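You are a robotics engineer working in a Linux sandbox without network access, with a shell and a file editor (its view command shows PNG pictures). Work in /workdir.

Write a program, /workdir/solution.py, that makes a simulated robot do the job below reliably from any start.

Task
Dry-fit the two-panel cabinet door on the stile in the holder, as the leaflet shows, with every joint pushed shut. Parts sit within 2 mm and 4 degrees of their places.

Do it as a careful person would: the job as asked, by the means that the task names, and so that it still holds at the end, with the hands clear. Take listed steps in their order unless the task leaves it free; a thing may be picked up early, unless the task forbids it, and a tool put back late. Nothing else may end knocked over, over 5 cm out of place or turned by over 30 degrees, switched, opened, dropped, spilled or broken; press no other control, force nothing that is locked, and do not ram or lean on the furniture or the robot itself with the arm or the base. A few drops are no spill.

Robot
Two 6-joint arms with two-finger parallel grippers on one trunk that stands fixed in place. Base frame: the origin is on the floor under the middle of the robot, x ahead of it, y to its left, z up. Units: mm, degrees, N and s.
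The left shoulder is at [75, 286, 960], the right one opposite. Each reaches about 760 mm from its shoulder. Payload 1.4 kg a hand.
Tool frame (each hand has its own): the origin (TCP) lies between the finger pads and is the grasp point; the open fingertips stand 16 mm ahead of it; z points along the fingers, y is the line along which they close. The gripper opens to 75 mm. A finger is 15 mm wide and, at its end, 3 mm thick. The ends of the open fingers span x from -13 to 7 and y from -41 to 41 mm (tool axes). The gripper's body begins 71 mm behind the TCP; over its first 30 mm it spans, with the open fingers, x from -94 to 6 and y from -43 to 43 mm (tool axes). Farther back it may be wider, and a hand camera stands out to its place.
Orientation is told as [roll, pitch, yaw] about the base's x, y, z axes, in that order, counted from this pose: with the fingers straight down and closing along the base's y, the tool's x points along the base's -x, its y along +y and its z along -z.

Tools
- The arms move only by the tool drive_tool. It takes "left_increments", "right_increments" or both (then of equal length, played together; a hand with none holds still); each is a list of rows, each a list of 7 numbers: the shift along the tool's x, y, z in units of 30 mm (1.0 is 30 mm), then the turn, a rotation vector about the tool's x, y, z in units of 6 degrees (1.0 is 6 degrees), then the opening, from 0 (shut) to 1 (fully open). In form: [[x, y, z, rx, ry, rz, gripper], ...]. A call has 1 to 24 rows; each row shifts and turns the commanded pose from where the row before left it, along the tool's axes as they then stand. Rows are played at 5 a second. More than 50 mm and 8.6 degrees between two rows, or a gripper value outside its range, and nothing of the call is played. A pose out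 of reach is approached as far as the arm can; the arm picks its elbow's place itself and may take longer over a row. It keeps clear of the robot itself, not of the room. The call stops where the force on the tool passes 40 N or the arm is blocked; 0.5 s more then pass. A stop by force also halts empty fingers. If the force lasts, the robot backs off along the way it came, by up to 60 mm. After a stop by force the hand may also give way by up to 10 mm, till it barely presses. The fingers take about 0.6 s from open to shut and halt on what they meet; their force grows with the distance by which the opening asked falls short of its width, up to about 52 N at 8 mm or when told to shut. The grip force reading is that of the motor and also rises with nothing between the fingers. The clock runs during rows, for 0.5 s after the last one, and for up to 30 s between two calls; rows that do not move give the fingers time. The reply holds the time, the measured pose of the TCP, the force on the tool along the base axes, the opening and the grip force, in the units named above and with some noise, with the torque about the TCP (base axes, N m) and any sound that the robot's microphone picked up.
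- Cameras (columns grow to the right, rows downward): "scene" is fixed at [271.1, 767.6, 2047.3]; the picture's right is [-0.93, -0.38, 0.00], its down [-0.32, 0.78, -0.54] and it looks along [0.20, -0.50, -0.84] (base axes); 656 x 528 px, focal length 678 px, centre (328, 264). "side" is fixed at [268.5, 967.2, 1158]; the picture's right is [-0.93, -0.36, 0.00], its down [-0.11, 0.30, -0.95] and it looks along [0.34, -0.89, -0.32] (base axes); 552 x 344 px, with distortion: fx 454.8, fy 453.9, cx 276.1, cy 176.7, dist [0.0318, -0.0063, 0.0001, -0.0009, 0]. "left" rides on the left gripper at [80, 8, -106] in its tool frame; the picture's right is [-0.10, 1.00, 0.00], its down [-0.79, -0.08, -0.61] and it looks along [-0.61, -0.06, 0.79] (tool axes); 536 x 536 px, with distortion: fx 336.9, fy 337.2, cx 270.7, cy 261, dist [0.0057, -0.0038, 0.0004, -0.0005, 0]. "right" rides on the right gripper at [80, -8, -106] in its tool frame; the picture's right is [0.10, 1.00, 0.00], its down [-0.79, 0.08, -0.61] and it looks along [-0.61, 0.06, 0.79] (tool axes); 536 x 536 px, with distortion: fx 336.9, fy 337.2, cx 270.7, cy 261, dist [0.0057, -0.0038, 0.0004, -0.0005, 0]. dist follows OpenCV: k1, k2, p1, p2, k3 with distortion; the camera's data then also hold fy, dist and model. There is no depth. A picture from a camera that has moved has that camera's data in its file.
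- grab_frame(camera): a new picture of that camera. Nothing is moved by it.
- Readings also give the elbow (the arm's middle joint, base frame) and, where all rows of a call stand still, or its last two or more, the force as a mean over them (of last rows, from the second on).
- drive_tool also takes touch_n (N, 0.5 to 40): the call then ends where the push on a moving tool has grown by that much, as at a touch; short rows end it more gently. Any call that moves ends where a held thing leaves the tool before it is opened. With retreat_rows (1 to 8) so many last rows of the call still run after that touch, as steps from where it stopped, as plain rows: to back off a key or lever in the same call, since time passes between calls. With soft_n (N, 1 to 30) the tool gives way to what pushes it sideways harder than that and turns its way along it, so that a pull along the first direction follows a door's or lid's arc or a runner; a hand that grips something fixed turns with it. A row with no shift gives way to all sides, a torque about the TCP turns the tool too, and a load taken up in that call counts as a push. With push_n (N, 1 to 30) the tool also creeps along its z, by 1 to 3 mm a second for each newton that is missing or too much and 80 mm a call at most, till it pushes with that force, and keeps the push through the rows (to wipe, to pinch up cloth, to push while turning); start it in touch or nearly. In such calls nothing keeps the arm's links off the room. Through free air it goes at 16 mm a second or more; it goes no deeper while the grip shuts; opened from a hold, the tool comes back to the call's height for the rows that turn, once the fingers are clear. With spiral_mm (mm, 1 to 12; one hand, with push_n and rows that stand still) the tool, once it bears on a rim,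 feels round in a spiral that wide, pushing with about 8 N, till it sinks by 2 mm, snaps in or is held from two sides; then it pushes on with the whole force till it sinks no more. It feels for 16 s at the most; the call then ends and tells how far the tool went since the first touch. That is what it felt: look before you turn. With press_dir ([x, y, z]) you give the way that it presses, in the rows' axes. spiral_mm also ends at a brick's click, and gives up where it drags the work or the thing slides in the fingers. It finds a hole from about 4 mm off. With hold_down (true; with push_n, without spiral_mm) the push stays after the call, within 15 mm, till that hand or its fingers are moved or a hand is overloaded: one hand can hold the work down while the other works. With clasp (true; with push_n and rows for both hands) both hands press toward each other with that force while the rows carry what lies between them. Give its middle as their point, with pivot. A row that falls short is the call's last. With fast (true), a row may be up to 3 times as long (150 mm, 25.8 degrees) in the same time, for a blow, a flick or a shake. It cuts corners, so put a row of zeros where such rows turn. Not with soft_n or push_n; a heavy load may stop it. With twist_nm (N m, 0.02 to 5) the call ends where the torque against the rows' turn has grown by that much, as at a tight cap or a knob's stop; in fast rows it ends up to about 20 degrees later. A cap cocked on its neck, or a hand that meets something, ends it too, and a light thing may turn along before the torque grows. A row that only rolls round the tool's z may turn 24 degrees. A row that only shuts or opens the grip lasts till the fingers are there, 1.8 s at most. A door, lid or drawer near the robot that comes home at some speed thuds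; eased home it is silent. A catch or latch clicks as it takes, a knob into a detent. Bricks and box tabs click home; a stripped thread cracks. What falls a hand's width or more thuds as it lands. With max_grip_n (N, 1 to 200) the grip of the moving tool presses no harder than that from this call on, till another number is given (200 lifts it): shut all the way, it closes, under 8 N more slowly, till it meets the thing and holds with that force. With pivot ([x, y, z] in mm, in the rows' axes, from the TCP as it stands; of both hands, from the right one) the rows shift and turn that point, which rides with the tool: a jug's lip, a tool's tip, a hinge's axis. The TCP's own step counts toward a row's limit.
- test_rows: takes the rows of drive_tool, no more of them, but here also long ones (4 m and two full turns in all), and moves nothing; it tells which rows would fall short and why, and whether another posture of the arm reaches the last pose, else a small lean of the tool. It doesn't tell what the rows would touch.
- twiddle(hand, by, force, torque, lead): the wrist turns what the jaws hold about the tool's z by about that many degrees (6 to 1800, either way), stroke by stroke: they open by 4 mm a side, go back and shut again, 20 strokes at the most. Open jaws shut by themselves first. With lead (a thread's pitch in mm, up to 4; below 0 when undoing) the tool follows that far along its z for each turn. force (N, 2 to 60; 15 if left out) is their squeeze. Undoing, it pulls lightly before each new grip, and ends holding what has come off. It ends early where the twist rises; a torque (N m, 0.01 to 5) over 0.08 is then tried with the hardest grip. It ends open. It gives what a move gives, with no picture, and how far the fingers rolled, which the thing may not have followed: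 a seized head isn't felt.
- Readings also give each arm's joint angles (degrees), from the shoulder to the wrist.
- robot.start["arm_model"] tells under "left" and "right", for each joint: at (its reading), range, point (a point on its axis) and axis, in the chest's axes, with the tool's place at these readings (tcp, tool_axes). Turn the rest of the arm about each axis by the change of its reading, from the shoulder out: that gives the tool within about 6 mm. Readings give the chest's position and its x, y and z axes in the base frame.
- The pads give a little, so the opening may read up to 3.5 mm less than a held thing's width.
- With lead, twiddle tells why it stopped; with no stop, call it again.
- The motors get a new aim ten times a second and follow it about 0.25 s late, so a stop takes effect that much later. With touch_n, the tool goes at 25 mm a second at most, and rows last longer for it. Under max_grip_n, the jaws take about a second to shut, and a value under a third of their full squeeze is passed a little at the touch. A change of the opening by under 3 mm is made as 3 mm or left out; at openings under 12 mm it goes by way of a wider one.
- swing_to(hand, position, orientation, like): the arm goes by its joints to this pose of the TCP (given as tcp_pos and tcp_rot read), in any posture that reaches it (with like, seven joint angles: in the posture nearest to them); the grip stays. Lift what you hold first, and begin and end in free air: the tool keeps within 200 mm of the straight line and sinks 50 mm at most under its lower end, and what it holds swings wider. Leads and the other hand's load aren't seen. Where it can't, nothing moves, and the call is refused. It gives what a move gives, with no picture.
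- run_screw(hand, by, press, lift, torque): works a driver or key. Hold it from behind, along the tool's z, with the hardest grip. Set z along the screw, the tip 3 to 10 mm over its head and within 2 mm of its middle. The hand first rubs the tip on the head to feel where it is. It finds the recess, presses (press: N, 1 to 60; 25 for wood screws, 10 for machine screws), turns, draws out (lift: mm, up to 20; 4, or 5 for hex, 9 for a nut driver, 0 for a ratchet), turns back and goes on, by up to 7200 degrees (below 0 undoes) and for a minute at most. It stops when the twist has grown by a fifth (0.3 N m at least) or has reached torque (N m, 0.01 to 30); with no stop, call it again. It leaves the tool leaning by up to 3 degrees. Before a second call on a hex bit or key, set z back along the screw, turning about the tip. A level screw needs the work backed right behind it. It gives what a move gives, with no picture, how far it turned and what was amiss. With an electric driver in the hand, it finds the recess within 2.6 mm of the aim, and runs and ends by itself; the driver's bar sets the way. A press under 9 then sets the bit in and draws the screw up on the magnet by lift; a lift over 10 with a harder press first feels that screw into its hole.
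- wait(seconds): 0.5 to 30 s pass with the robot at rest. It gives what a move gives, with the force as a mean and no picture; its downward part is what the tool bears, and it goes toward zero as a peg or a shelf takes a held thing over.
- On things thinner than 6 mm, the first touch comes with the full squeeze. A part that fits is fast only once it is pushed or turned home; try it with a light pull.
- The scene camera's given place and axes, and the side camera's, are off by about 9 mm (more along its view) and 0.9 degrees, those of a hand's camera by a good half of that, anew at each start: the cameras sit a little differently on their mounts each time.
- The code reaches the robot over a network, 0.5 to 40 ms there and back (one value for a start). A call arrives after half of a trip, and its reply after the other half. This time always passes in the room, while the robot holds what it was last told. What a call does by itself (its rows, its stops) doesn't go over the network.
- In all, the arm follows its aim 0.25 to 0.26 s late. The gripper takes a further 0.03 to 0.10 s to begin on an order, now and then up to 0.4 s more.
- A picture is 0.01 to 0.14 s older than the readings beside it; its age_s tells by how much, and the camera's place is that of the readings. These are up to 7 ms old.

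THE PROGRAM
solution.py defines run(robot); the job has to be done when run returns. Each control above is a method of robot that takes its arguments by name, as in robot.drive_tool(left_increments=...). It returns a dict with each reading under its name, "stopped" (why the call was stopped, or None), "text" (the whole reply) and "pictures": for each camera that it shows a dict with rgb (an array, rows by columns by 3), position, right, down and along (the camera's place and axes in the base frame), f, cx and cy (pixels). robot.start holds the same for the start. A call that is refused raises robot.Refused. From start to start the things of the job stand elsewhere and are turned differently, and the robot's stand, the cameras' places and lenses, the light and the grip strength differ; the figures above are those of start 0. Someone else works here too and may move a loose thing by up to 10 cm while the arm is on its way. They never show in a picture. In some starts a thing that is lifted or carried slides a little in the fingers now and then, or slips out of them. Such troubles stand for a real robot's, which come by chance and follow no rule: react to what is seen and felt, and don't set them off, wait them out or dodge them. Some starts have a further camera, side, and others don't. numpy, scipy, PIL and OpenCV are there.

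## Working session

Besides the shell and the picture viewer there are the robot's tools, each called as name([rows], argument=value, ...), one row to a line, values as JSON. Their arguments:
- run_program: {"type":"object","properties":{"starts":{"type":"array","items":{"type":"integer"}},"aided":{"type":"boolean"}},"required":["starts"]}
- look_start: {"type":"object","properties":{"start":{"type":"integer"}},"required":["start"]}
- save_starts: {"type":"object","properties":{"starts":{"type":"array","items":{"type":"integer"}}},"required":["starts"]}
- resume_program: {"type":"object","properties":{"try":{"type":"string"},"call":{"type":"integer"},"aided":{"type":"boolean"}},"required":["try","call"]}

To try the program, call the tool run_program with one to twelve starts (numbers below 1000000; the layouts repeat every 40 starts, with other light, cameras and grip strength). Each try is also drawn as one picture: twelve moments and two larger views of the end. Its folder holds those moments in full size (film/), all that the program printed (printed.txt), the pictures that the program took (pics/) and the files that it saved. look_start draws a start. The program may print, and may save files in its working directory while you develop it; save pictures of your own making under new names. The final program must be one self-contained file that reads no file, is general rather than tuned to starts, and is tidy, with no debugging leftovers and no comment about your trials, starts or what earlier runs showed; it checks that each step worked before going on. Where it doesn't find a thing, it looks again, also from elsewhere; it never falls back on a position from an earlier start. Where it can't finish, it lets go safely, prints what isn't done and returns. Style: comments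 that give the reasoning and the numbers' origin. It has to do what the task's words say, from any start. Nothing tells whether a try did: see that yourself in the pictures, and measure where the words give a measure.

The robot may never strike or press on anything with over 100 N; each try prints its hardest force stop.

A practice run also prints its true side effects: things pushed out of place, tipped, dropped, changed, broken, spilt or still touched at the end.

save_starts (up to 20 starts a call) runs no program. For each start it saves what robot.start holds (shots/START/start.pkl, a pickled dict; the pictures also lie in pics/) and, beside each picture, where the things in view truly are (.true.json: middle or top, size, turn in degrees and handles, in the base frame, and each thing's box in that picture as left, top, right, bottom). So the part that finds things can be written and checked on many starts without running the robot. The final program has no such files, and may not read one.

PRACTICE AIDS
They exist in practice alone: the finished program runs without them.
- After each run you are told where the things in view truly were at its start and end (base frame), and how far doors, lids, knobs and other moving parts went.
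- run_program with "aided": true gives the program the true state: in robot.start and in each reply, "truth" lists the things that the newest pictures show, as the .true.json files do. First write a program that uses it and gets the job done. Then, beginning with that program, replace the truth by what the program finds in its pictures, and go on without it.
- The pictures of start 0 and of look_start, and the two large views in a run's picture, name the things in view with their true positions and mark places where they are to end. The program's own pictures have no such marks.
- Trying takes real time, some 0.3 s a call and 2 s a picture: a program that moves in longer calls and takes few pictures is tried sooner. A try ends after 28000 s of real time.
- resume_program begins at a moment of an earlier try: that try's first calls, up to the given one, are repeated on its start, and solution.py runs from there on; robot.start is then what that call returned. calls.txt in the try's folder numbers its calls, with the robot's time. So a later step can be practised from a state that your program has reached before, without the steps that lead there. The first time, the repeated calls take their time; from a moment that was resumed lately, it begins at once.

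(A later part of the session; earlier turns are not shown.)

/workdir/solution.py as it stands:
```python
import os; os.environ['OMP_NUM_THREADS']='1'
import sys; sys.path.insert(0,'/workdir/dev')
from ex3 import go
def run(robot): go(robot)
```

```bash
cd /workdir; for s in 0 5 21; do echo == $s; W=260 ./trc $s | sed -n '/gap /,$p' | grep -v 'show\|look L.*True\|examine' | sed 's/np.float64//g'; done
```

```text
== 0
[60] gap 5.846027634657155 53.76099754781927
[71] TRUE [([791.0, -310.0, 753.0], -86.0, 0)] [([760.0, -313.0, 818.0], -86.0, 2), ([816.0, -308.0, 818.0], -86.0, 2)] tip [735.3 -329. 765.6] [-1.5 -0.3 4.9]
[73] TRUE [([790.0, -310.0, 753.0], -86.0, 0)] [([759.0, -313.0, 818.0], -86.0, 3), ([815.0, -308.0, 818.0], -86.0, 3)] tip [679.8 -325.4 740.9] [2.5 0.6 1.3]
[84] gap 1.4564978219907658 -20.628156604456535
[86] SB the right arm does not reach
[89] still stand 0.78 4.0
[92] gap 5.824743900892749 48.28207569277694
[100] drive_tool ['stopped in row 14 (right hand): the arm was blocked (hand on something outside); the commanded pose is now the measured one']
[100] SB the right arm was stopped: stopped in row 14 (right hand): the arm was blocked (hand on something outside); the commanded pose is now the measured one
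[103] still stand 0.46 2.0
[106] gap 5.824319434218836 48.33662373513522
[110] FAR 0 right [-0.4 -10.8 1.6 2.2 -0.2 -0.5] [-0. -0.4 0.3 -2.1 -0.3 0.5] [-1.9 -0.3 0.3]
[123] TRUE [([791.0, -310.0, 753.0], -86.0, 0)] [([769.0, -312.0, 818.0], -86.0, 6), ([813.0, -309.0, 818.0], -86.0, 6)] tip [731.1 -266.3 764.4] [-0.4 -0.3 7.1]
[125] TRUE [([791.0, -310.0, 753.0], -86.0, 0)] [([769.0, -312.0, 818.0], -86.0, 6), ([812.0, -309.0, 818.0], -86.0, 6)] tip [692.8 -317. 739.5] [4.6 1.9 2.7]
== 5
[61] gap 5.84814313817186 64.9981181785918
[71] TRUE [([677.0, -357.0, 753.0], -79.0, 0)] [([646.0, -363.0, 818.0], -79.0, 2), ([698.0, -353.0, 818.0], -79.0, 6)] tip [647.7 -375.2 766.6] [0.9 0.1 5.3]
[72] MOVED tenon block [-13. -1. 0. 0.]
[73] TRUE [([676.0, -357.0, 753.0], -79.0, 0)] [([644.0, -363.0, 818.0], -79.0, 5), ([698.0, -353.0, 818.0], -79.0, 6)] tip [599.9 -372.5 756.1] [4.7 0.1 3.3]
[80] still block 0.11 0.0
[80] still stand 0.41 6.0
[80] still rail 0.74 4.0
[80] still rail 0.36 2.0
[80] find block 0.70 [446.3 -411.9 748.8 -0. -0.1 -125.6]
[83] look L030 ['right'] False sup 0.00/0 cam 0.0/0.0 0.0s
[86] gap -11.976003986632012 70.05518232377159
[88] look L035 ['right'] False sup 0.73/195 | stand 0.69/148 [0. 0. 0. 0. 0. 0.] | panel 0.50/46 [0. 0. 0. 0. 0. 0.] | panel 0.00/0 [0. 0. 0. 0. 0. 0.] cam 0.0/0.0 0.1s
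[95] look L037 ['right'] False sup 0.70/170 | stand 0.68/143 [0. 0. 0. 0. 0. 0.] | panel 0.32/41 [0. 0. 0. 0. 0. 0.] | panel 0.00/0 [0. 0. 0. 0. 0. 0.] cam 0.0/0.0 0.1s
[95] look L038 ['right'] False sup 0.70/170 | stand 0.68/143 [0. 0. 0. 0. 0. 0.] | panel 0.33/41 [0. 0. 0. 0. 0. 0.] | panel 0.00/0 [0. 0. 0. 0. 0. 0.] cam 0.0/0.0 0.1s
[95] look L039 ['right'] False sup 0.71/170 | stand 0.68/143 [0. 0. 0. 0. 0. 0.] | panel 0.34/41 [0. 0. 0. 0. 0. 0.] | panel 0.00/0 [0. 0. 0. 0. 0. 0.] cam 0.0/0.0 0.1s
[95] SB the stand is not where it should be
[98] still stand 0.33 8.0
[98] still rail 0.73 4.0
[98] still rail 0.35 2.0
[98] still block 0.71 4.0
[101] gap 5.840399198260002 55.710292276764875
[109] drive_tool ['stopped in row 12 (right hand): the arm was blocked (hand on something outside); the commanded pose is now the measured one']
[109] SB the right arm was stopped: stopped in row 12 (right hand): the arm was blocked (hand on something outside); the commanded pose is now the measured one
[112] still rail 0.72 4.0
[112] still rail 0.35 2.0
[115] gap 5.82621529310337 55.95226777175529
[119] FAR 0 right [0.1 -10.3 -0.7 2.5 -0.2 -0.5] [-0.1 0.2 -0.1 -2.6 -0.4 0.7] [-1.1 -0.2 0.7]
[130] TRUE [([677.0, -358.0, 753.0], -79.0, 0)] [([655.0, -362.0, 818.0], -79.0, 6), ([698.0, -354.0, 818.0], -79.0, 6)] tip [635.7 -313.5 769.5] [-0.7 -0.4 7.]
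[131] MOVED tenon block [-14. -5. 0. -2.]
[132] TRUE [([677.0, -358.0, 753.0], -79.0, 0)] [([655.0, -362.0, 818.0], -79.0, 6), ([698.0, -354.0, 818.0], -79.0, 6)] tip [592.2 -360.9 744.9] [2.2 1.7 4.]
[138] still rail 0.71 4.0
[138] still rail 0.34 2.0
[138] still block 0.15 4.0
[138] find block 0.72 [430.3 -414.3 749. 0. -0. -128.]
== 21
[60] gap 0.9990266100693326 60.343284535454444
[69] TRUE [([644.0, -291.0, 753.0], -92.0, 0)] [([610.0, -290.0, 818.0], -92.0, 6), ([669.0, -292.0, 818.0], -92.0, 3)] tip [609.8 -301.2 769.] [-0.7 0.7 5.9]
[70] MOVED tenon block [-20. 0. 0. -1.]
[71] TRUE [([643.0, -291.0, 753.0], -92.0, 0)] [([609.0, -290.0, 818.0], -92.0, 6), ([665.0, -292.0, 818.0], -92.0, 6)] tip [568.6 -299.9 769.9] [3.9 0.6 3.3]
[79] still leaflet 0.90 6.0
[79] still block 0.15 1.0
[79] still stand 0.65 4.0
[79] find block 0.73 [477.3 -289.8 748.7 -0. 0. -90.4]
[84] gap -11.965933345872521 114.68130928144006
[88] look L036 ['right'] False sup 0.71/156 | stand 0.68/131 [0. 0. 0. 0. 0. 0.] | panel 0.20/43 [0. 0. 0. 0. 0. 0.] | panel 0.00/0 [0. 0. 0. 0. 0. 0.] cam 0.0/0.0 0.1s
[88] look L037 ['right'] False sup 0.71/156 | stand 0.67/131 [0. 0. 0. 0. 0. 0.] | panel 0.19/43 [0. 0. 0. 0. 0. 0.] | panel 0.00/0 [0. 0. 0. 0. 0. 0.] cam 0.0/0.0 0.1s
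[88] look L038 ['right'] False sup 0.67/157 | stand 0.63/132 [0. 0. 0. 0. 0. 0.] | panel 0.14/44 [0. 0. 0. 0. 0. 0.] | panel 0.00/0 [0. 0. 0. 0. 0. 0.] cam 0.0/0.0 0.1s
[88] SB the stand is not where it should be
[91] still leaflet 0.91 6.0
[94] gap 0.06934557458694712 49.72933477992265
[101] MOVED tenon block [-3. 0. 0. -1.]
[101] drive_tool ['stopped in row 12 (right hand): the arm was blocked (hand on something outside); the commanded pose is now the measured one']
[101] SB the right arm was stopped: stopped in row 12 (right hand): the arm was blocked (hand on something outside); the commanded pose is now the measured one
[104] still leaflet 0.90 6.0
[107] gap 0.8720944399613764 49.855515891092665
[111] FAR 0 right [-0.3 -9. -1.1 2. -0.2 -0.3] [-0.1 0.2 -0.3 -1.9 -0.1 0.1] [-1.2 -0.6 1.]
[124] TRUE [([644.0, -291.0, 753.0], -93.0, 0)] [([622.0, -290.0, 818.0], -93.0, 6), ([666.0, -292.0, 818.0], -93.0, 6)] tip [605.7 -240.1 766.7] [0.2 1.1 7.9]
[125] MOVED tenon block [-4. -2. 0. -1.]
[126] TRUE [([644.0, -292.0, 753.0], -93.0, 0)] [([622.0, -291.0, 818.0], -93.0, 6), ([666.0, -293.0, 818.0], -93.0, 6)] tip [573.5 -296.3 755.8] [2.8 1.6 5.2]
[132] still leaflet 0.95 6.0
[132] still block 0.37 2.0
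```

```bash
cd /workdir; cp dev/stub.py solution.py; cat solution.py; ls; ls dev; wc -l src/*.py; ls runs | tail -5
```

```text
import os; os.environ['OMP_NUM_THREADS']='1'
import sys; sys.path.insert(0,'/workdir/dev')
from hook import go
def run(robot): go(robot)
dev
ev
mo
pics
runs
shots
solution.py
src
start0
trc
__pycache__
all.py
ba.py
cal_006_start10.pkl
cal_006_start36.pkl
common.py
core.py
ed.py
ex1.py
ex2.py
ex3.py
exlib.py
holders.pkl
hook.py
kin.py
leaf.png
m.png
m2.png
mos0.png
mos1.png
mos_side.png
o1.txt
o2.txt
sim.py
stub.py
t1.py
t10.py
t11.py
t12.py
t13.py
t14.py
t15.py
t16.py
t17.py
t2.py
t3.py
t4.py
t5.py
t6.py
t7.py
t8.py
t9.py
tab.py
vis0.py
vk.py
    99 src/a_geometry.py
   181 src/b_shapes.py
   247 src/c_vision.py
   150 src/d_hand.py
   262 src/e_arm.py
   165 src/f_parts.py
   313 src/g_cell.py
   204 src/h_plan.py
   239 src/i_skills.py
   266 src/j_fitting.py
   342 src/k_finding.py
   141 src/l_job.py
  2609 total
025_start21
025_start5
026_start0
026_start21
026_start5
```

```bash
cd /workdir; cat src/a_geometry.py src/b_shapes.py dev/hook.py
```

```text
import contextlib
import copy
import functools
import itertools
import warnings

import cv2
import numpy as np
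from scipy.optimize import least_squares
from scipy.sparse.csgraph import dijkstra
from scipy.spatial import ConvexHull
from scipy.spatial.transform import Rotation

# ---------------------------------------------------------------------------
# Poses: 4 x 4 matrices, millimetres and degrees
# ---------------------------------------------------------------------------

DEG = np.pi / 180
EYE = np.eye(3)
X, Y, Z = EYE
inv = np.linalg.inv
DOWN = np.diag([-1.0, 1.0, -1.0])       # the tool's axes at roll = pitch = yaw = 0


def turn(axis, angle):
    """Rotation by an angle, or by an array of angles, about base axis 0, 1 or 2."""
    angle = np.asarray(angle, float) * DEG
    i, j = (axis + 1) % 3, (axis + 2) % 3
    R = np.zeros(angle.shape + (3, 3))
    R[..., axis, axis] = 1
    R[..., i, i] = R[..., j, j] = np.cos(angle)
    R[..., j, i] = np.sin(angle)
    R[..., i, j] = -np.sin(angle)
    return R


def rx(angle):
    return turn(0, angle)


def ry(angle):
    return turn(1, angle)


def rz(angle):
    return turn(2, angle)


def pose(R=EYE, p=(0, 0, 0)):
    R, p = np.asarray(R, float), np.asarray(p, float)
    T = np.zeros(np.broadcast_shapes(R.shape[:-2], p.shape[:-1]) + (4, 4))
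    T[..., :3, :3], T[..., :3, 3], T[..., 3, 3] = R, p, 1
    return T


def shift(x=0.0, y=0.0, z=0.0):
    return pose(EYE, np.stack(np.broadcast_arrays(x, y, z), -1))


def apply(T, points):
    """Points (n x 3, or a single one) carried by a pose or by a stack of poses."""
    points = np.asarray(points, float)
    if points.ndim == 1:
        return T[..., :3, :3] @ points + T[..., :3, 3]
    return points @ np.swapaxes(T[..., :3, :3], -1, -2) + T[..., None, :3, 3]


def exp6(v):
    """The pose for a shift v[:3] and a rotation vector v[3:]."""
    v = np.asarray(v, float)
    R = Rotation.from_rotvec(v[..., 3:].reshape(-1, 3), degrees=True).as_matrix()
    return pose(R.reshape(v.shape[:-1] + (3, 3)), v[..., :3])


def log6(T):
    turned = Rotation.from_matrix(T[..., :3, :3].reshape(-1, 3, 3)).as_rotvec(degrees=True)
    return np.concatenate([T[..., :3, 3], turned.reshape(T.shape[:-2] + (3,))], -1)


def about(point, R):
    """The motion that turns the room by R about a point."""
    return pose(R, point - R @ point)


def norm(v):
    return np.linalg.norm(v, axis=-1)


def unit(v):
    return v / np.maximum(norm(v), 1e-9)[..., None]


def angle_between(a, b):
    return np.arccos(np.clip((unit(a) * unit(b)).sum(-1), -1, 1)) / DEG


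def grid(*axes):
    """Every combination of the given values, one array for each axis."""
    return [a.ravel().astype(float) for a in np.meshgrid(*axes, indexing="ij")]


# ---------------------------------------------------------------------------
# Shapes: convex pieces (what hides and what collides) and edges (what is seen)
# ---------------------------------------------------------------------------

TABLE = 740.0                           # height of the bench top
PLATE = 12.0                            # thickness of the holder's plate
MORTISES = (-157.5, 0.0, 157.5)         # along a stile, from its middle
BAYS = (-81.5, 81.5)                    # middles of the two panels along a stile


def corners(lo, hi):
    return np.array(list(itertools.product(*zip(lo, hi))), float)


def bounds(points):
    lo, hi = points.min(0), points.max(0)
    return (hi + lo) / 2, (hi - lo) / 2


class Shape:
    """Edges are kept as sample points, each with its tangent and the normals of its two faces."""

    def __init__(self, spacing=4.0, colour="wood"):
        self.spacing, self.colour = spacing, colour
        self.hulls, self.planes, self.rows = [], [], []

    def solid(self, points):
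        hull = ConvexHull(points)
        self.hulls.append(np.asarray(points, float)[hull.vertices])
        self.planes.append(np.unique(hull.equations.round(4), axis=0))
        return self

    def edge(self, a, b, n1, n2, into=(0, 0, 0)):
        """`into` points from the rim of a mortise or groove into that darker hollow."""
        a, b = np.array(a, float), np.array(b, float)
        count = max(round(norm(b - a) / self.spacing), 1)
        for t in (np.arange(count) + 0.5) / count:
            self.rows.append([a + t * (b - a), (b - a) / count, n1, n2, into])

    def box(self, lo, hi):
        ends = np.array([lo, hi], float)
        for k, u, v in itertools.product(range(3), (0, 1), (0, 1)):
            i, j = (k + 1) % 3, (k + 2) % 3
            a = ends[0].copy()
            a[i], a[j] = ends[u, i], ends[v, j]
            b = a.copy()
            b[k] = ends[1, k]
            self.edge(a, b, EYE[i] * (2 * u - 1), EYE[j] * (2 * v - 1))
        return self.solid(corners(lo, hi))

    def hollow(self, x0, x1, half_width, z):
        """The rim of a mortise or groove in the face at height z."""
        normal = Z * np.sign(z)
        for side in (-1, 1):
            y = side * half_width
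            self.edge((x0, y, z), (x1, y, z), normal, normal, -side * Y)
        for x, into in ((x0, X), (x1, -X)):
            self.edge((x, -half_width, z), (x, half_width, z), normal, normal, into)

    def done(self):
        rows = np.array(self.rows, float).reshape(-1, 5, 3)
        self.point, self.step, self.n1, self.n2, self.into = np.swapaxes(rows, 0, 1)
        self.vertices = np.vstack(self.hulls)
        self.middle, self.half = bounds(self.vertices)
        self.boxes = [bounds(hull) for hull in self.hulls]
        return self


def stile_shape():
    """x along the stile, y through its thickness, the mortises in the +z face."""
    shape = Shape().box((-180, -10, -22.5), (180, 10, 22.5))
    for x in MORTISES:
        shape.hollow(x - 10.4, x + 10.4, 4.25, 22.5)
    for x in BAYS:
        shape.hollow(x - 61.5, x + 61.5, 3.45, 22.5)
    return shape.done()


def rail_shape(width, grooves):
    """x across the rail, y through its thickness, z along it; a single groove is on +x."""
    shape, half = Shape(3.0), width / 2
    shape.solid(corners((-half, -10, -65), (half, 10, 65)))
    for sx, sy in itertools.product((-1, 1), (-1, 1)):
        shape.edge((sx * half, sy * 10, -65), (sx * half, sy * 10, 65), sx * X, sy * Y)
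        lip, floor = (3.45 * sy, sx * (half - 8.6)) if sx in grooves else (0, None)
        if lip:
            shape.edge((sx * half, lip, -65), (sx * half, lip, 65), sx * X, sx * X, -sy * Y)
        for sz in (-1, 1):
            z, end = 65 * sz, sz * Z
            shape.edge((0, sy * 10, z), (sx * half, sy * 10, z), sy * Y, end)
            shape.edge((sx * half, lip, z), (sx * half, sy * 10, z), sx * X, end)
            if lip:
                shape.edge((floor, lip, z), (sx * half, lip, z), end, end)
                shape.edge((floor, 0, z), (floor, lip, z), end, end)
    for z in (-65, 65):
        shape.hollow(-10.4, 10.4, 4.25, z)
    return shape.done()


def holder_shape():
    """The origin is where the middle of the seated stile is; the plate's top is 22.5 below."""
    shape, floor = Shape(5.0), -22.5
    shape.box((-197.5, -45, floor - PLATE), (197.5, 45, floor))
    for s in (-1, 1):
        x0, x1 = sorted((80.4 * s, 140 * s))
        shape.box((x0, 10.4, floor), (x1, 33.7, floor + 30))
        shape.box((x0, -33.7, floor), (x1, -10.4, floor + 30))
        x0, x1 = sorted((181.2 * s, 195.4 * s))
        shape.box((x0, -30, floor), (x1, 30, floor + 15.8))
    return shape.done()


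def lofted_shape(rings, spacing, colour):
    """A convex solid from a stack of polygons, each with the same number of corners."""
    ends = [np.tile(unit(a.mean(0) - b.mean(0)), (len(a), 1)) for a, b in (rings[:2], rings[:1:-1])]
    faces = [unit(np.cross(np.roll(a, -1, 0) - a, b - a)) for a, b in zip(rings, rings[1:])]
    faces = [ends[0], *faces, ends[1]]
    shape = Shape(spacing, colour).solid(np.vstack(rings))
    for k, ring in enumerate(rings):
        for i in range(len(ring)):
            shape.edge(ring[i], ring[(i + 1) % len(ring)], faces[k][i], faces[k + 1][i])
            if k + 1 < len(rings):
                shape.edge(ring[i], rings[k + 1][i], faces[k + 1][i - 1], faces[k + 1][i])
    return shape.done()


def tenon_shape():
    """20 x 8 x 39 mm, of eight-sided section, tapering by 1.3 mm toward both ends."""
    def ring(w, t, bevel, z):
        half = [(w, t - bevel), (w - bevel, t), (bevel - w, t), (-w, t - bevel)]
        return np.array([(s * x, s * y, z) for s in (1, -1) for x, y in half])

    return lofted_shape([ring(8.7, 2.8, 1.6, -19.5), ring(10, 4, 2.3, -16.8), ring(10, 4, 2.3, 16.8),
                         ring(8.7, 2.8, 1.6, 19.5)], 2.0, "beech")


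def panel_shape():
    """121 x 6 x 144 mm; over the last 4 mm all round, both faces slope to a 3 mm edge."""
    ring = np.array([(1, 0, -1), (-1, 0, -1), (-1, 0, 1), (1, 0, 1)])
    return lofted_shape([ring * (60.5 - inset, 0, 72 - inset) + y * Y
                         for y, inset in ((-3, 4), (-1.5, 0), (1.5, 0), (3, 4))], 4.0, "orange")


def leaflet_shape():
    """An A3 card that leans back by 30 degrees on a prop; the origin is on the bench."""
    shape = Shape(10.0, "white")
    rim = np.array([(-210, -96, 0), (210, -96, 0), (210, 52, 259), (-210, 52, 259)])
    face = unit(np.cross(rim[1] - rim[0], rim[2] - rim[1]))
    for a, b in zip(rim, np.roll(rim, -1, 0)):
        out = 0.01 * unit(np.cross(b - a, face))
        shape.edge(a, b, out + face, out - face)
    shape.solid(np.vstack([rim, rim - face])).done()
    shape.middle, shape.half = bounds(corners((-210, -96, 0), (210, 97, 265)))
    shape.boxes = [bounds(corners((-210, 0.57 * z - 96, 0), (210, 97 - z / 7, z + 22)))
                   for z in range(0, 250, 22)]
    return shape


def block_shape(size, colour=None):
    half = np.array(size) / 2
    return Shape(colour=colour).box(-half, half).done()


STILE = stile_shape()
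NARROW_RAIL = rail_shape(45, (1,))
WIDE_RAIL = rail_shape(56, (-1, 1))
HOLDER = holder_shape()
PANEL = panel_shape()
BLOCK = block_shape((116, 140, 18), "brown")
STAND = block_shape((150, 100, 26), "brown")
LEAFLET = leaflet_shape()
TENON = tenon_shape()


class Body:
    def __init__(self, name, shape, T, carrier=None):
        self.name, self.shape, self.T = name, shape, T
        self.examined = False           # whether a hand's camera has seen it where it is now
        self.carrier = carrier          # the block or stand that it stands in
"""development logging: overlays of every look, trace of every call"""
from sim import *
import core
LOG=open('trace.txt','w'); N=[0,0]
def say(*a): print(f'[{N[1]}]',*a,file=LOG,flush=True)
core.say=say
_look=Cell.look
def look(self,arms,freedoms=(),reach=12,views=None,least=SOFT):
    t=time.time(); before={b:b.T for b in self.bodies}
    fit=_look(self,arms,freedoms,reach,views,least); N[0]+=1
    ims=[]; at=0
    for v in fit.views:
        im=cv2.resize(v.rgb[:,:,::-1],None,fx=3,fy=3,interpolation=cv2.INTER_CUBIC); c=[]
        for e in fit.edges:
            if e.view is not v: continue
            for u,m,w in zip(e.uv,fit.matched[at:],e.weight): cv2.circle(im,(int((u[0]+.5)*3),int((u[1]+.5)*3)),1,(0,255,0) if m>.45*w else (0,0,255),-1)
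            at+=len(e.uv)
            if freedoms and e.body is freedoms[0].members[0] and len(e.uv): c=e.uv
        ims.append(cv2.resize(im,None,fx=1/3,fy=1/3,interpolation=cv2.INTER_AREA))
        x,y=np.clip((np.mean(c,0) if len(c) else v.centre)*3-268,0,np.array(im.shape[1::-1])-536).astype(int); ims.append(im[y:y+536,x:x+536])
    mosaic(ims,2,f'L{N[0]:03d}.jpg')
    say(f'look L{N[0]:03d}',[a.name for a in arms],fit.found,'sup %.2f/%d'%fit.support(),*['| %s %.2f/%d'%(f.members[0].name,*fit.support(f.members))+' '+str(f.spread@f.x) for f in freedoms],'cam %.1f/%.1f'%tuple(np.max([norm((f.spread@f.x).reshape(2,3)) for f in fit.freedoms[len(freedoms):]],0)),'%.1fs'%(time.time()-t))
    return fit
Cell.look=look
class Spy:
    def __init__(s,robot): s.r=robot; s.start=robot.start; s.Refused=robot.Refused; s.truth=None; s.last={}; s.seen={}
    def __getattr__(s,n):
        def f(**k):
            r=getattr(s.r,n)(**k); N[1]+=1
            if n=='grab_frame' and k['camera'] in ('scene','side'):
                if k['camera'] not in s.last: pickle.dump(r['pictures'][k['camera']],open(k['camera']+'.pkl','wb'))
                s.last.update(r['pictures'])
            if r.get('truth'):
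                s.truth=r['truth']
                for t in s.truth:
                    if t['name'] in ('tenon block','panel stand'):
                        p=np.r_[t['centre'],t['yaw']]; o=s.seen.setdefault(t['name'],p)
                        if norm(p-o)>2.5: say('MOVED',t['name'],p-o); s.seen[t['name']]=p
            extra=[l for l in r['text'].split('\n') if l and not l.startswith(('clock','left_','right_','chest','left joints','right joints','stops so far'))] if n!='grab_frame' else ''
            if extra: say(n,extra)
            return r
        return f
def true(cell,name):
    return [(t['centre'],t['yaw'],t['tilt']) for t in cell.robot.truth or [] if name in t['name']]
def show(views,bodies,scene):
    N[0]+=1; mosaic([draw(v,bodies,scene,2,col=(0,0,255)) for v in views],1,f'L{N[0]:03d}.jpg'); say(f'show L{N[0]:03d}')
core.show=show
_fv=core.fixed_view
def fixed_view(cell,camera):
    v=_fv(cell,camera); return v
_survey=core.survey
def survey(cell):
    try: _survey(cell)
    finally:
        if cell.robot.last.get('scene'):
            v=View(cell.robot.last['scene']); v.T=cell.cameras['scene']; show([v],cell.bodies,cell.bodies)
core.survey=survey
_drive=core.drive_home
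def drive_home(cell,seat):
    r=_drive(cell,seat)
    say('true',r,[t for t in true(cell,seat.part.name) if norm(np.array(t[0])-seat.T[:3,3])<45])
    return r
core.drive_home=drive_home
_complete=core.complete
def complete(cell,seat):
    dump(cell,f'state{N[1]:04d}.pkl'); _complete(cell,seat)
core.complete=complete
_regain=core.regain
def regain(cell):
    dump(cell,f'setback{N[1]:04d}.pkl'); _regain(cell)
core.regain=regain
def resume(robot,path):
    import traceback
    robot=Spy(robot); cell=undump(path,robot)
    for a in cell.arms: a.read(robot.start); a.anchor()
    try:
        for seat in cell.open_seats(): persist(cell,functools.partial(complete,cell,seat))
        persist(cell,functools.partial(finish,cell))
    except Exception: say(traceback.format_exc()[-1500:]); print('EXC')
    print('calls',N[1])
def go(robot):
    import traceback
    core.print=lambda *a: (say('PRINT',*a), print(*a) if 'setback' not in a[0] else 0)
    t=time.time()
    try: core.run(Spy(robot))
    except Exception: say(traceback.format_exc()[-1500:]); print('EXC')
    print('calls',N[1],'%.0fs'%(time.time()-t))
LAG=open('lag.txt','w')
def log_lag(arm,q,travel): print(arm.name,N[1],'miss',np.round(q-arm.q,2).tolist(),'lag',np.round(arm.aim-arm.q,2).tolist(),'mm %.1f'%norm((arm.tool(q)-arm.tool())[:3,3]),file=LAG,flush=True)
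core.log_lag=log_lag
```

```bash
cd /workdir; cat src/c_vision.py src/d_hand.py
```

```text
# ---------------------------------------------------------------------------
# Vision: the edges of known shapes are laid onto the edges in the pictures
# ---------------------------------------------------------------------------

class View:
    """One picture, with the best present estimate T of its camera's pose."""

    def __init__(self, picture):
        self.rgb = picture["rgb"]
        self.f = np.array([picture["f"], picture.get("fy", picture["f"])])
        self.centre = np.array([picture["cx"], picture["cy"]]) - 0.5
        self.dist = np.array(picture.get("dist", np.zeros(5)), float)
        u, _, v = np.linalg.svd(np.array([picture[k] for k in ("right", "down", "along")]).T)
        self.T = pose(u @ v, picture["position"])
        self.screens = []               # parts of the robot that may stand in the way
        # Brightness and two colour differences: shaded wood is no brighter than the bench,
        # but warmer.
        r, g, b = cv2.split(cv2.GaussianBlur(self.rgb.astype(np.float32), (0, 0), 0.7))
        self.channels = cv2.merge([(r + g + b) / 3, r - b, (r + b) / 2 - g])
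        self.slopes = [cv2.Sobel(self.channels, -1, *d, scale=1 / 8) for d in ((1, 0), (0, 1))]
        # In the shade all contrasts shrink with the brightness.
        self.gain = 180 / (30 + np.minimum(cv2.blur(self.channels[..., 0], (7, 7)), 170))

    def project(self, points):
        Q = (points - self.T[:3, 3]) @ self.T[:3, :3]
        depth = np.maximum(Q[..., 2], 1.0)
        x, y = Q[..., 0] / depth, Q[..., 1] / depth
        r = np.minimum(x * x + y * y, 2)
        k1, k2, p1, p2, _ = self.dist
        k = 1 + k1 * r + k2 * r * r
        return np.stack([x * k + 2 * p1 * x * y + p2 * (r + 2 * x * x),
                         y * k + 2 * p2 * x * y + p1 * (r + 2 * y * y)], -1) * self.f + self.centre

    def shows(self, points, border=3):
        uv = self.project(points)
        size = np.array(self.rgb.shape[1::-1])
        ahead = (points - self.T[:3, 3]) @ self.T[:3, 2] > 25
        return ahead & ((uv > border) & (uv < size - 1 - border)).all(-1)


def first_hit(eye, points, bodies, grow=-0.15):
    """Where each ray from the eye first meets a body; 1 is the place of the ray's point."""
    first = np.full(len(points), np.inf)
    for body in bodies:
        back = inv(body.T)
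        origin = apply(back, eye)
        rays = apply(back, points) - origin
        for planes in body.shape.planes:
            height = planes[:, :3] @ origin + planes[:, 3] - grow
            rate = rays @ planes[:, :3].T
            t = -height / np.where(np.abs(rate) < 1e-9, 1e-9, rate)
            enter = np.where(rate <= -1e-9, t, -np.inf).max(1)
            leave = np.where(rate > -1e-9, t, np.inf).min(1)
            first = np.where((enter < leave) & (enter > 0), np.minimum(first, enter), first)
    return first


class Edges:
    """The edge samples of one body that one view should show."""

    def __init__(self, view, body, scene):
        self.view, self.body = view, body
        shape, T, eye = body.shape, body.T, view.T[:3, 3]
        sight = unit(apply(inv(T), eye) - shape.point)
        facing1, facing2 = (sight * shape.n1).sum(1), (sight * shape.n2).sum(1)
        rim = shape.into.any(1)
        P = apply(T, shape.point)
        keep = (np.maximum(facing1, facing2) > np.where(rim, 0.2, 0.02)) & view.shows(P)
        # An edge within the outline goes if it is blunt, or if a face beside it is seen edge on.
        blunt = ((shape.n1 * shape.n2).sum(1) > 0.39) & (norm(shape.n1 - shape.n2) > 0.1)
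        least = np.minimum(facing1, facing2)
        keep &= (least <= 0) | ((least > 0.04) & ~blunt)
        index = np.flatnonzero(keep)
        solids = scene if body in scene else scene + [body]
        index = index[(first_hit(eye, P[index], solids) > 1)
                      & (first_hit(eye, P[index], view.screens, 0.8) > 1)]
        self.P, R = P[index], T[:3, :3]
        self.uv = view.project(self.P)
        along = view.project(self.P + shape.step[index] @ R.T) - self.uv
        self.normal = unit(along[:, ::-1] * [1, -1])
        self.rate = np.stack([((view.project(self.P + 0.1 * e) - self.uv) * self.normal).sum(1) * 10
                              for e in EYE], 1)
        # The normal is made to point off the wood: out of the outline, or into a hollow.
        outward = np.where(rim[index, None], shape.into[index], (shape.n1 + shape.n2)[index]) @ R.T
        flip = np.where((self.rate * outward).sum(1) < 0, -1, 1)[:, None]
        self.normal, self.rate = self.normal * flip, self.rate * flip
        self.outline = outline = least[index] <= 0
        beside = self.P + unit(self.rate) * (2.5 / np.maximum(norm(self.rate), 0.1))[:, None]
        to_bench = (TABLE - eye[2]) / np.minimum(beside[:, 2] - eye[2], -1e-6)
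        on_bench = (to_bench < 4) & np.isinf(first_hit(eye, beside, solids))
        self.darker_outside = rim[index] | (outline & on_bench & (shape.colour != "brown"))
        self.weight = np.minimum(norm(along) / 4, 1) * np.where(rim[index] | outline, 1.0, 0.6)

    def profiles(self, offsets):
        """Edge strength across each sample at the given offsets in pixels, and the gain there."""
        if not len(self.P):
            return np.zeros((2, 0, len(offsets)))
        where = (self.uv[:, None] + offsets[:, None] * self.normal[:, None]).astype(np.float32)
        gx, gy = [cv2.remap(g, where, None, cv2.INTER_LINEAR) for g in self.view.slopes]
        nx, ny = self.normal.T.astype(np.float32)[:, :, None, None]
        across = gx * nx + gy * ny
        strength = norm(across)
        wrong = norm(gy * nx - gx * ny) > 0.5 * strength
        wrong |= self.darker_outside[:, None] & (across[..., 0] + across[..., 1] > 0)
        faint = 1.8 if self.body.shape.colour == "brown" else 1       # dark wood on a dark bench
        return np.array([np.where(wrong, 0.1 * strength, strength),
                         faint * cv2.remap(self.view.gain, where, None, cv2.INTER_NEAREST)])


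class Freedom:
    """Views and bodies that may be off together: by spread @ x in a frame, with x ~ N(0, 1)."""

    def __init__(self, members, frame, spread):
        spread = np.array(spread, float)
        self.members, self.frame = members, frame.copy()
        self.spread = np.diag(spread)[:, spread > 0] if spread.ndim == 1 else spread
        self.x = np.zeros(self.spread.shape[1])

    def motion(self):
        return self.frame @ exp6(self.spread @ self.x) @ inv(self.frame)

    def jacobian(self, edges):
        sign = (edges.body in self.members) - (edges.view in self.members)
        R, origin = self.frame[:3, :3], self.frame[:3, 3]
        turning = np.cross(edges.P - origin, edges.rate) * DEG
        return sign * np.hstack([edges.rate @ R, turning @ R]) @ self.spread


def on_bench(body, mm, degrees):
    return Freedom([body], pose(EYE, body.T[:3, 3]), [mm, mm, 0, 0, 0, degrees])


def in_space(member, mm, degrees):
    return Freedom([member], member.T, [mm] * 3 + [degrees] * 3)


class Fit:
    """Moves the members of the freedoms to where the edges of `bodies` match the views best."""

    STEP = 0.5                          # pixels between two samples of a profile
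    CLUSTER = 0.2                       # neighbouring samples err together, so each counts less

    def __init__(self, views, bodies, scene, freedoms, reach=12):
        self.views, self.bodies, self.scene, self.freedoms = views, bodies, scene, freedoms
        self.origin = {m: m.T for f in freedoms for m in f.members}
        self.x = np.zeros(sum(len(f.x) for f in freedoms))
        self.rng = np.random.default_rng(0)
        while reach > 5:
            self.improve(reach, starts=40)
            reach = reach / 2.5
        self.improve(4)
        self.improve(2.5)

    def place(self, x):
        self.x, at = x, 0
        for member, T in self.origin.items():
            member.T = T
        for freedom in self.freedoms:
            freedom.x = x[at:at + len(freedom.x)]
            at += len(freedom.x)
            motion = freedom.motion()
            for member in freedom.members:
                member.T = motion @ member.T

    def improve(self, reach, starts=1):
        """One linearised round: find the peaks across all edges, then the x that meets most."""
        self.edges = [Edges(v, b, self.scene) for v in self.views for b in self.bodies]
        offsets = np.arange(-int(reach) - 1, int(reach) + 1.01, self.STEP)
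        profile, gain = np.concatenate([e.profiles(offsets) for e in self.edges], 1)
        weight = np.concatenate([e.weight for e in self.edges])
        size = len(self.x)
        self.matched, self.information, self.score = np.zeros(len(weight)), np.eye(size), 0.0
        if not len(weight):
            return
        J = np.vstack([np.hstack([f.jacobian(e) for f in self.freedoms] + [e.P[:, :0]])
                       for e in self.edges])
        peak_at, peak_trust = self.nearest_peaks(profile, gain, offsets)
        rows = np.arange(len(weight))

        def lookup(dx):
            moved = dx @ J.T
            column = np.clip((moved - offsets[0]) / self.STEP + 0.5, 0, len(offsets) - 1).astype(int)
            return peak_at[rows, column] - moved, peak_trust[rows, column] * weight

        def merit(dx, width):
            miss, trust = lookup(dx)
            prior = ((self.x + dx) ** 2).sum(1) / 2
            return (trust / (1 + (miss / width) ** 2)).sum(1) - prior / 0.6

        dx, widths = np.zeros((1, size)), (1.2, 0.8, 0.6, 0.5)
        if starts > 1 and size:
            # Starting guesses follow the prior, cut down to what the profiles can tell.
            spread = np.eye(size) + J.T @ (J * weight[:, None]) / weight.sum() * 12 / reach ** 2
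            dx = self.rng.normal(size=(1200, size)) @ np.linalg.cholesky(np.linalg.inv(spread)).T
            dx[0] = 0
            rank = merit(dx, 1 + reach / 12)
            rank[0] = np.inf
            dx = dx[np.argsort(-rank)[:starts]]
            widths = np.geomspace(1 + reach / 8, 0.7, 7)
        for width in widths:
            miss, trust = lookup(dx)
            w = trust / (1 + (miss / (1.5 * width)) ** 2) ** 2 * self.CLUSTER / width ** 2
            H = np.swapaxes(J * w[:, :, None], 1, 2) @ J + np.eye(size)
            dx = dx + np.linalg.solve(H, ((w * miss) @ J - self.x - dx)[..., None])[..., 0]
        merits = merit(dx, 0.9)
        best = int(np.argmax(merits))
        miss, trust = lookup(dx[best:best + 1])
        self.matched = (trust / (1 + (miss / 1.2) ** 4))[0]
        self.information, self.score = H[best], merits[best]
        self.place(self.x + dx[best])

    def nearest_peaks(self, profile, gain, offsets):
        """For each offset the most attractive peak near it, and how far to trust that peak."""
        left, mid, right = profile[:, :-2], profile[:, 1:-1], profile[:, 2:]
        height = np.where((mid >= left) & (mid > right) & (mid > 2), mid * gain[:, 1:-1], 0)
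        place = offsets[1:-1] + self.STEP / 2 * (left - right) / np.minimum(left - 2 * mid + right,
                                                                            -1e-6)
        # Wood grain gives slopes of up to about 5 levels a pixel, true edges mostly over 12.
        trust = np.minimum(height / 12, 1) ** 1.5 * np.sqrt(
            height / np.maximum(cv2.dilate(height, np.ones((1, 13))), 1e-6))
        order = np.argsort(-height, axis=1)[:, :min(2 + len(offsets) // 10, 10)]
        place, trust = (np.take_along_axis(a, order, 1)[:, None] for a in (place, trust))
        pick = (trust / (1.5 + np.abs(place - offsets[:, None]))).argmax(2)
        return (np.take_along_axis(place[:, 0], pick, 1), np.take_along_axis(trust[:, 0], pick, 1))

    def support(self, bodies=None, view=None):
        """The share of the expected edge length that was found, and that length in samples."""
        found = expected = at = 0
        for e in self.edges:
            if (bodies is None or e.body in bodies) and view in (None, e.view):
                found += self.matched[at:at + len(e.weight)].sum()
                expected += e.weight.sum()
            at += len(e.weight)
        return found / max(expected, 1e-6), expected

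    def evidence(self, bodies):
        """Edge found less edge missed, for telling rival poses of the bodies apart."""
        share, length = self.support(bodies)
        return (share - 0.4) * length

    def covariance(self, freedom):
        """Of the freedom's shift and turn, in its own frame."""
        at = sum(len(f.x) for f in self.freedoms[:self.freedoms.index(freedom)])
        part = slice(at, at + len(freedom.x))
        return freedom.spread @ np.linalg.inv(self.information)[part, part] @ freedom.spread.T


# ---------------------------------------------------------------------------
# The robot's own shape and kinematics; side is +1 for the left arm, -1 for the right
# ---------------------------------------------------------------------------

# Joint ranges and link lengths are those of robot.start["arm_model"], without its idle joint;
# the elbow is not taken past straight.
LOW = np.array([-148, -88, 16, -88, 2, -118.0])
HIGH = np.array([173, 118, 175, 88, 178, 118.0])
UPPER_ARM, FOREARM, ELBOW_CRANK, WRIST = 264.0, 245.0, 60.0, 74.2
TOOL = np.array([44.0, 0, 166])         # from where the last two axes cross to the TCP
OPEN = 75.0
PINCH = np.array([0, 0, 9.0])           # middle of the fingertips' bearing, in the tool's frame
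FINGERTIP = np.array([5.0, 1.63, 16])   # the tip's corner nearest the camera, off the pad's face


def links(side, q):
    """The frames after each joint, and lastly the tool's, for angles q (... x 6)."""
    q = np.moveaxis(np.asarray(q, float), -1, 0)
    frames = [pose(rz(-side * q[0]), (60, 300 * side, 960))]
    for R, step in ((ry(q[1]), (20, 0, 0)), (ry(q[2]), (0, 0, UPPER_ARM)),
                    (ry(q[3]), (-ELBOW_CRANK, 0, FOREARM)),
                    (rx(side * (90 - q[4])), (0, 0, WRIST)),
                    (rz(-side * q[5]), (0, 0, 0)), (EYE, TOOL)):
        frames.append(frames[-1] @ pose(R, step))
    return frames


def forward(side, q):
    return links(side, q)[-1]


def inverse(side, T):
    """The one set of angles for each pose, and how many mm the arm could stretch farther."""
    R = T[..., :3, :3]
    w = T[..., :3, 3] - R @ TOOL - (60, 300 * side, 960)
    heading = np.arctan2(w[..., 1], w[..., 0])
    M = rz(-heading / DEG) @ R
    pitch = (np.arctan2(M[..., 0, 2], M[..., 2, 2]) + 1) % (2 * np.pi) - 1
    out = norm(w[..., :2]) - 20 - WRIST * np.sin(pitch)
    up = w[..., 2] - WRIST * np.cos(pitch)
    fore, span = np.hypot(FOREARM, ELBOW_CRANK), np.hypot(out, up)
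    # The elbow keeps a bend of 9 degrees: a straight arm can no longer be steered along itself.
    bend = np.arccos(np.clip((span ** 2 - UPPER_ARM ** 2 - fore ** 2) / (2 * UPPER_ARM * fore),
                             -1, np.cos(9 * DEG)))
    q2 = np.arctan2(out, up) - np.arctan2(fore * np.sin(bend), UPPER_ARM + fore * np.cos(bend))
    q3 = bend + np.arctan2(ELBOW_CRANK, FOREARM)
    q5 = np.pi / 2 + side * np.arcsin(np.clip(M[..., 1, 2], -1, 1))
    q6 = -side * np.arctan2(M[..., 1, 0], M[..., 1, 1])
    q = np.stack([-side * heading, q2, q3, pitch - q2 - q3, q5, q6], -1)
    return q / DEG, UPPER_ARM + fore - 2 - span


def torques(side, q, points, force):
    """What each joint bears (N m) when the arm exerts a force at a point, or at each of several."""
    frames = links(side, q)
    ways = (-side * Z, Y, Y, Y, -side * X, -side * Z)
    axes = np.array([f[:3, :3] @ way for f, way in zip(frames, ways)])
    levers = points[..., None, :] - np.array([f[:3, 3] for f in frames[:6]])
    return (np.cross(axes, levers) * force[..., None, :]).sum(-1) / 1000


def camera_mount(side):
    """The hand camera's nominal pose in the tool's frame."""
    u, _, v = np.linalg.svd([[-0.10 * side, -0.79, -0.61], [1, -0.08 * side, -0.06 * side],
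                             [0, -0.61, 0.79]])
    return pose(u @ v, (80, 8 * side, -106))


# A finger in slices: z, then from and to along x, then its two faces off the pad's plane.
FINGER = np.array([[16, -6, 5, 0, 3.2], [0, -12, 5.5, 0, 5.5], [-22, -30, 6, 0.5, 13],
                   [-42, -56, 6, 2, 21], [-60, -90, 6, 3, 23]])


@functools.lru_cache(maxsize=None)
def hand_shape(opening):
    """The gripper as it hides things from a camera: two fingers, their rack and the motors."""
    shape = Shape()
    for sign in (-1, 1):
        slices = [corners((x0, sign * (opening / 2 + y0), z), (x1, sign * (opening / 2 + y1), z))
                  for z, x0, x1, y0, y1 in FINGER]
        for a, b in zip(slices, slices[1:]):
            shape.solid(np.vstack([a, b]))
    shape.solid(corners((-92, -44, -86), (5, 44, -62)))
    return shape.solid(corners((-78, -34, -270), (-10, 34, -86))).done()


def hand_balls():
    """The gripper as it collides: rows of x, y, z, radius and the way it moves as the jaws open.

    All but the fingers are a few mm too big, as they need more leeway than the fingertips.
    """
    balls = []
    for z in (14.4, 11, 7, 3, -2, -8, -15, -23, -32, -42, -52):
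        x0, x1, y0, y1 = (np.interp(-z, -FINGER[:, 0], column) for column in FINGER.T[1:])
        r = (y1 - y0) / 2
        for x in np.linspace(x0 + r, x1 - r, 4 if z > -40 else 6):
            balls += [(x, sign * (y0 + r), z, r, sign) for sign in (-1, 1)]
    balls += [(x, y, -75, 17, 0) for x, y in zip(*grid(np.linspace(-80, -8, 5), (-32, -11, 11, 32)))]
    balls += [(-44, 0, z, 36, 0) for z in (-105, -135, -166)] + [(-82, 0, -95, 20, 0)]
    balls += [(x, 0, -125 + x / 10, 9, 0) for x in range(0, 80, 12)]        # the camera's rod
    return np.array(balls + [(86, 0, -114, 24, 0)])                          # the camera


HAND_BALLS = hand_balls()
FINGER_BALLS = HAND_BALLS[:, 4] != 0
# The rest of the arm: the number of the link, then x, y, z and radius in its frame.
LINK_BALLS = np.array([(1, 0, 0, z, 48) for z in (90, 150, 210, 264)]
                      + [(2, -60, 0, z, 46) for z in (30, 85, 140, 195, 245)]
                      + [(3, -25, 0, 35, 45), (3, -62, 0, 74, 38)])
ARM_RADII = np.concatenate([HAND_BALLS[:, 3], LINK_BALLS[:, 4]])


def hand_centres(T, opening):
    spread = np.asarray(opening)[..., None, None] / 2 * np.outer(HAND_BALLS[:, 4], Y)
    return apply(T, HAND_BALLS[:, :3] + spread)


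def box_gaps(centres, radii, T, half):
    """How far balls stay off a box."""
    over = np.abs((centres - T[:3, 3]) @ T[:3, :3]) - half
    return norm(np.maximum(over, 0)) + np.minimum(over.max(-1), 0) - radii


def ball_gap(a, a_radii, b, b_radii):
    """The least gap between two sets of balls, or between stacks of such sets."""
    squares = ((a * a).sum(-1)[..., :, None] + (b * b).sum(-1)[..., None, :]
               - 2 * a @ np.swapaxes(b, -1, -2))
    return (np.sqrt(np.maximum(squares, 0)) - a_radii[:, None] - b_radii).min((-1, -2))


def body_gap(centres, radii, bodies, bench=True):
    """The least gap between each set of balls in a stack and the bodies, up to 60 mm."""
    gap = np.minimum((centres[..., 2] - TABLE - radii).min(-1) if bench else 60, 60)
    gap = gap + np.zeros(centres.shape[:-2])
    flat, radii = centres.reshape(-1, *centres.shape[-2:]), np.asarray(radii, float)
    for body in bodies if len(flat) else ():
        near = box_gaps(flat, radii, body.T @ shift(*body.shape.middle), body.shape.half)
        sets, balls = np.nonzero(near < gap.reshape(-1, 1))
        for middle, half in body.shape.boxes:
            found = box_gaps(flat[sets, balls], radii[balls], body.T @ shift(*middle), half)
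            least = gap.flatten()
            np.minimum.at(least, sets, found)
            gap = least.reshape(gap.shape)
    return gap


def overlaps(points, bodies):
    return body_gap(points, np.zeros(len(points)), bodies, bench=False) < 0
```

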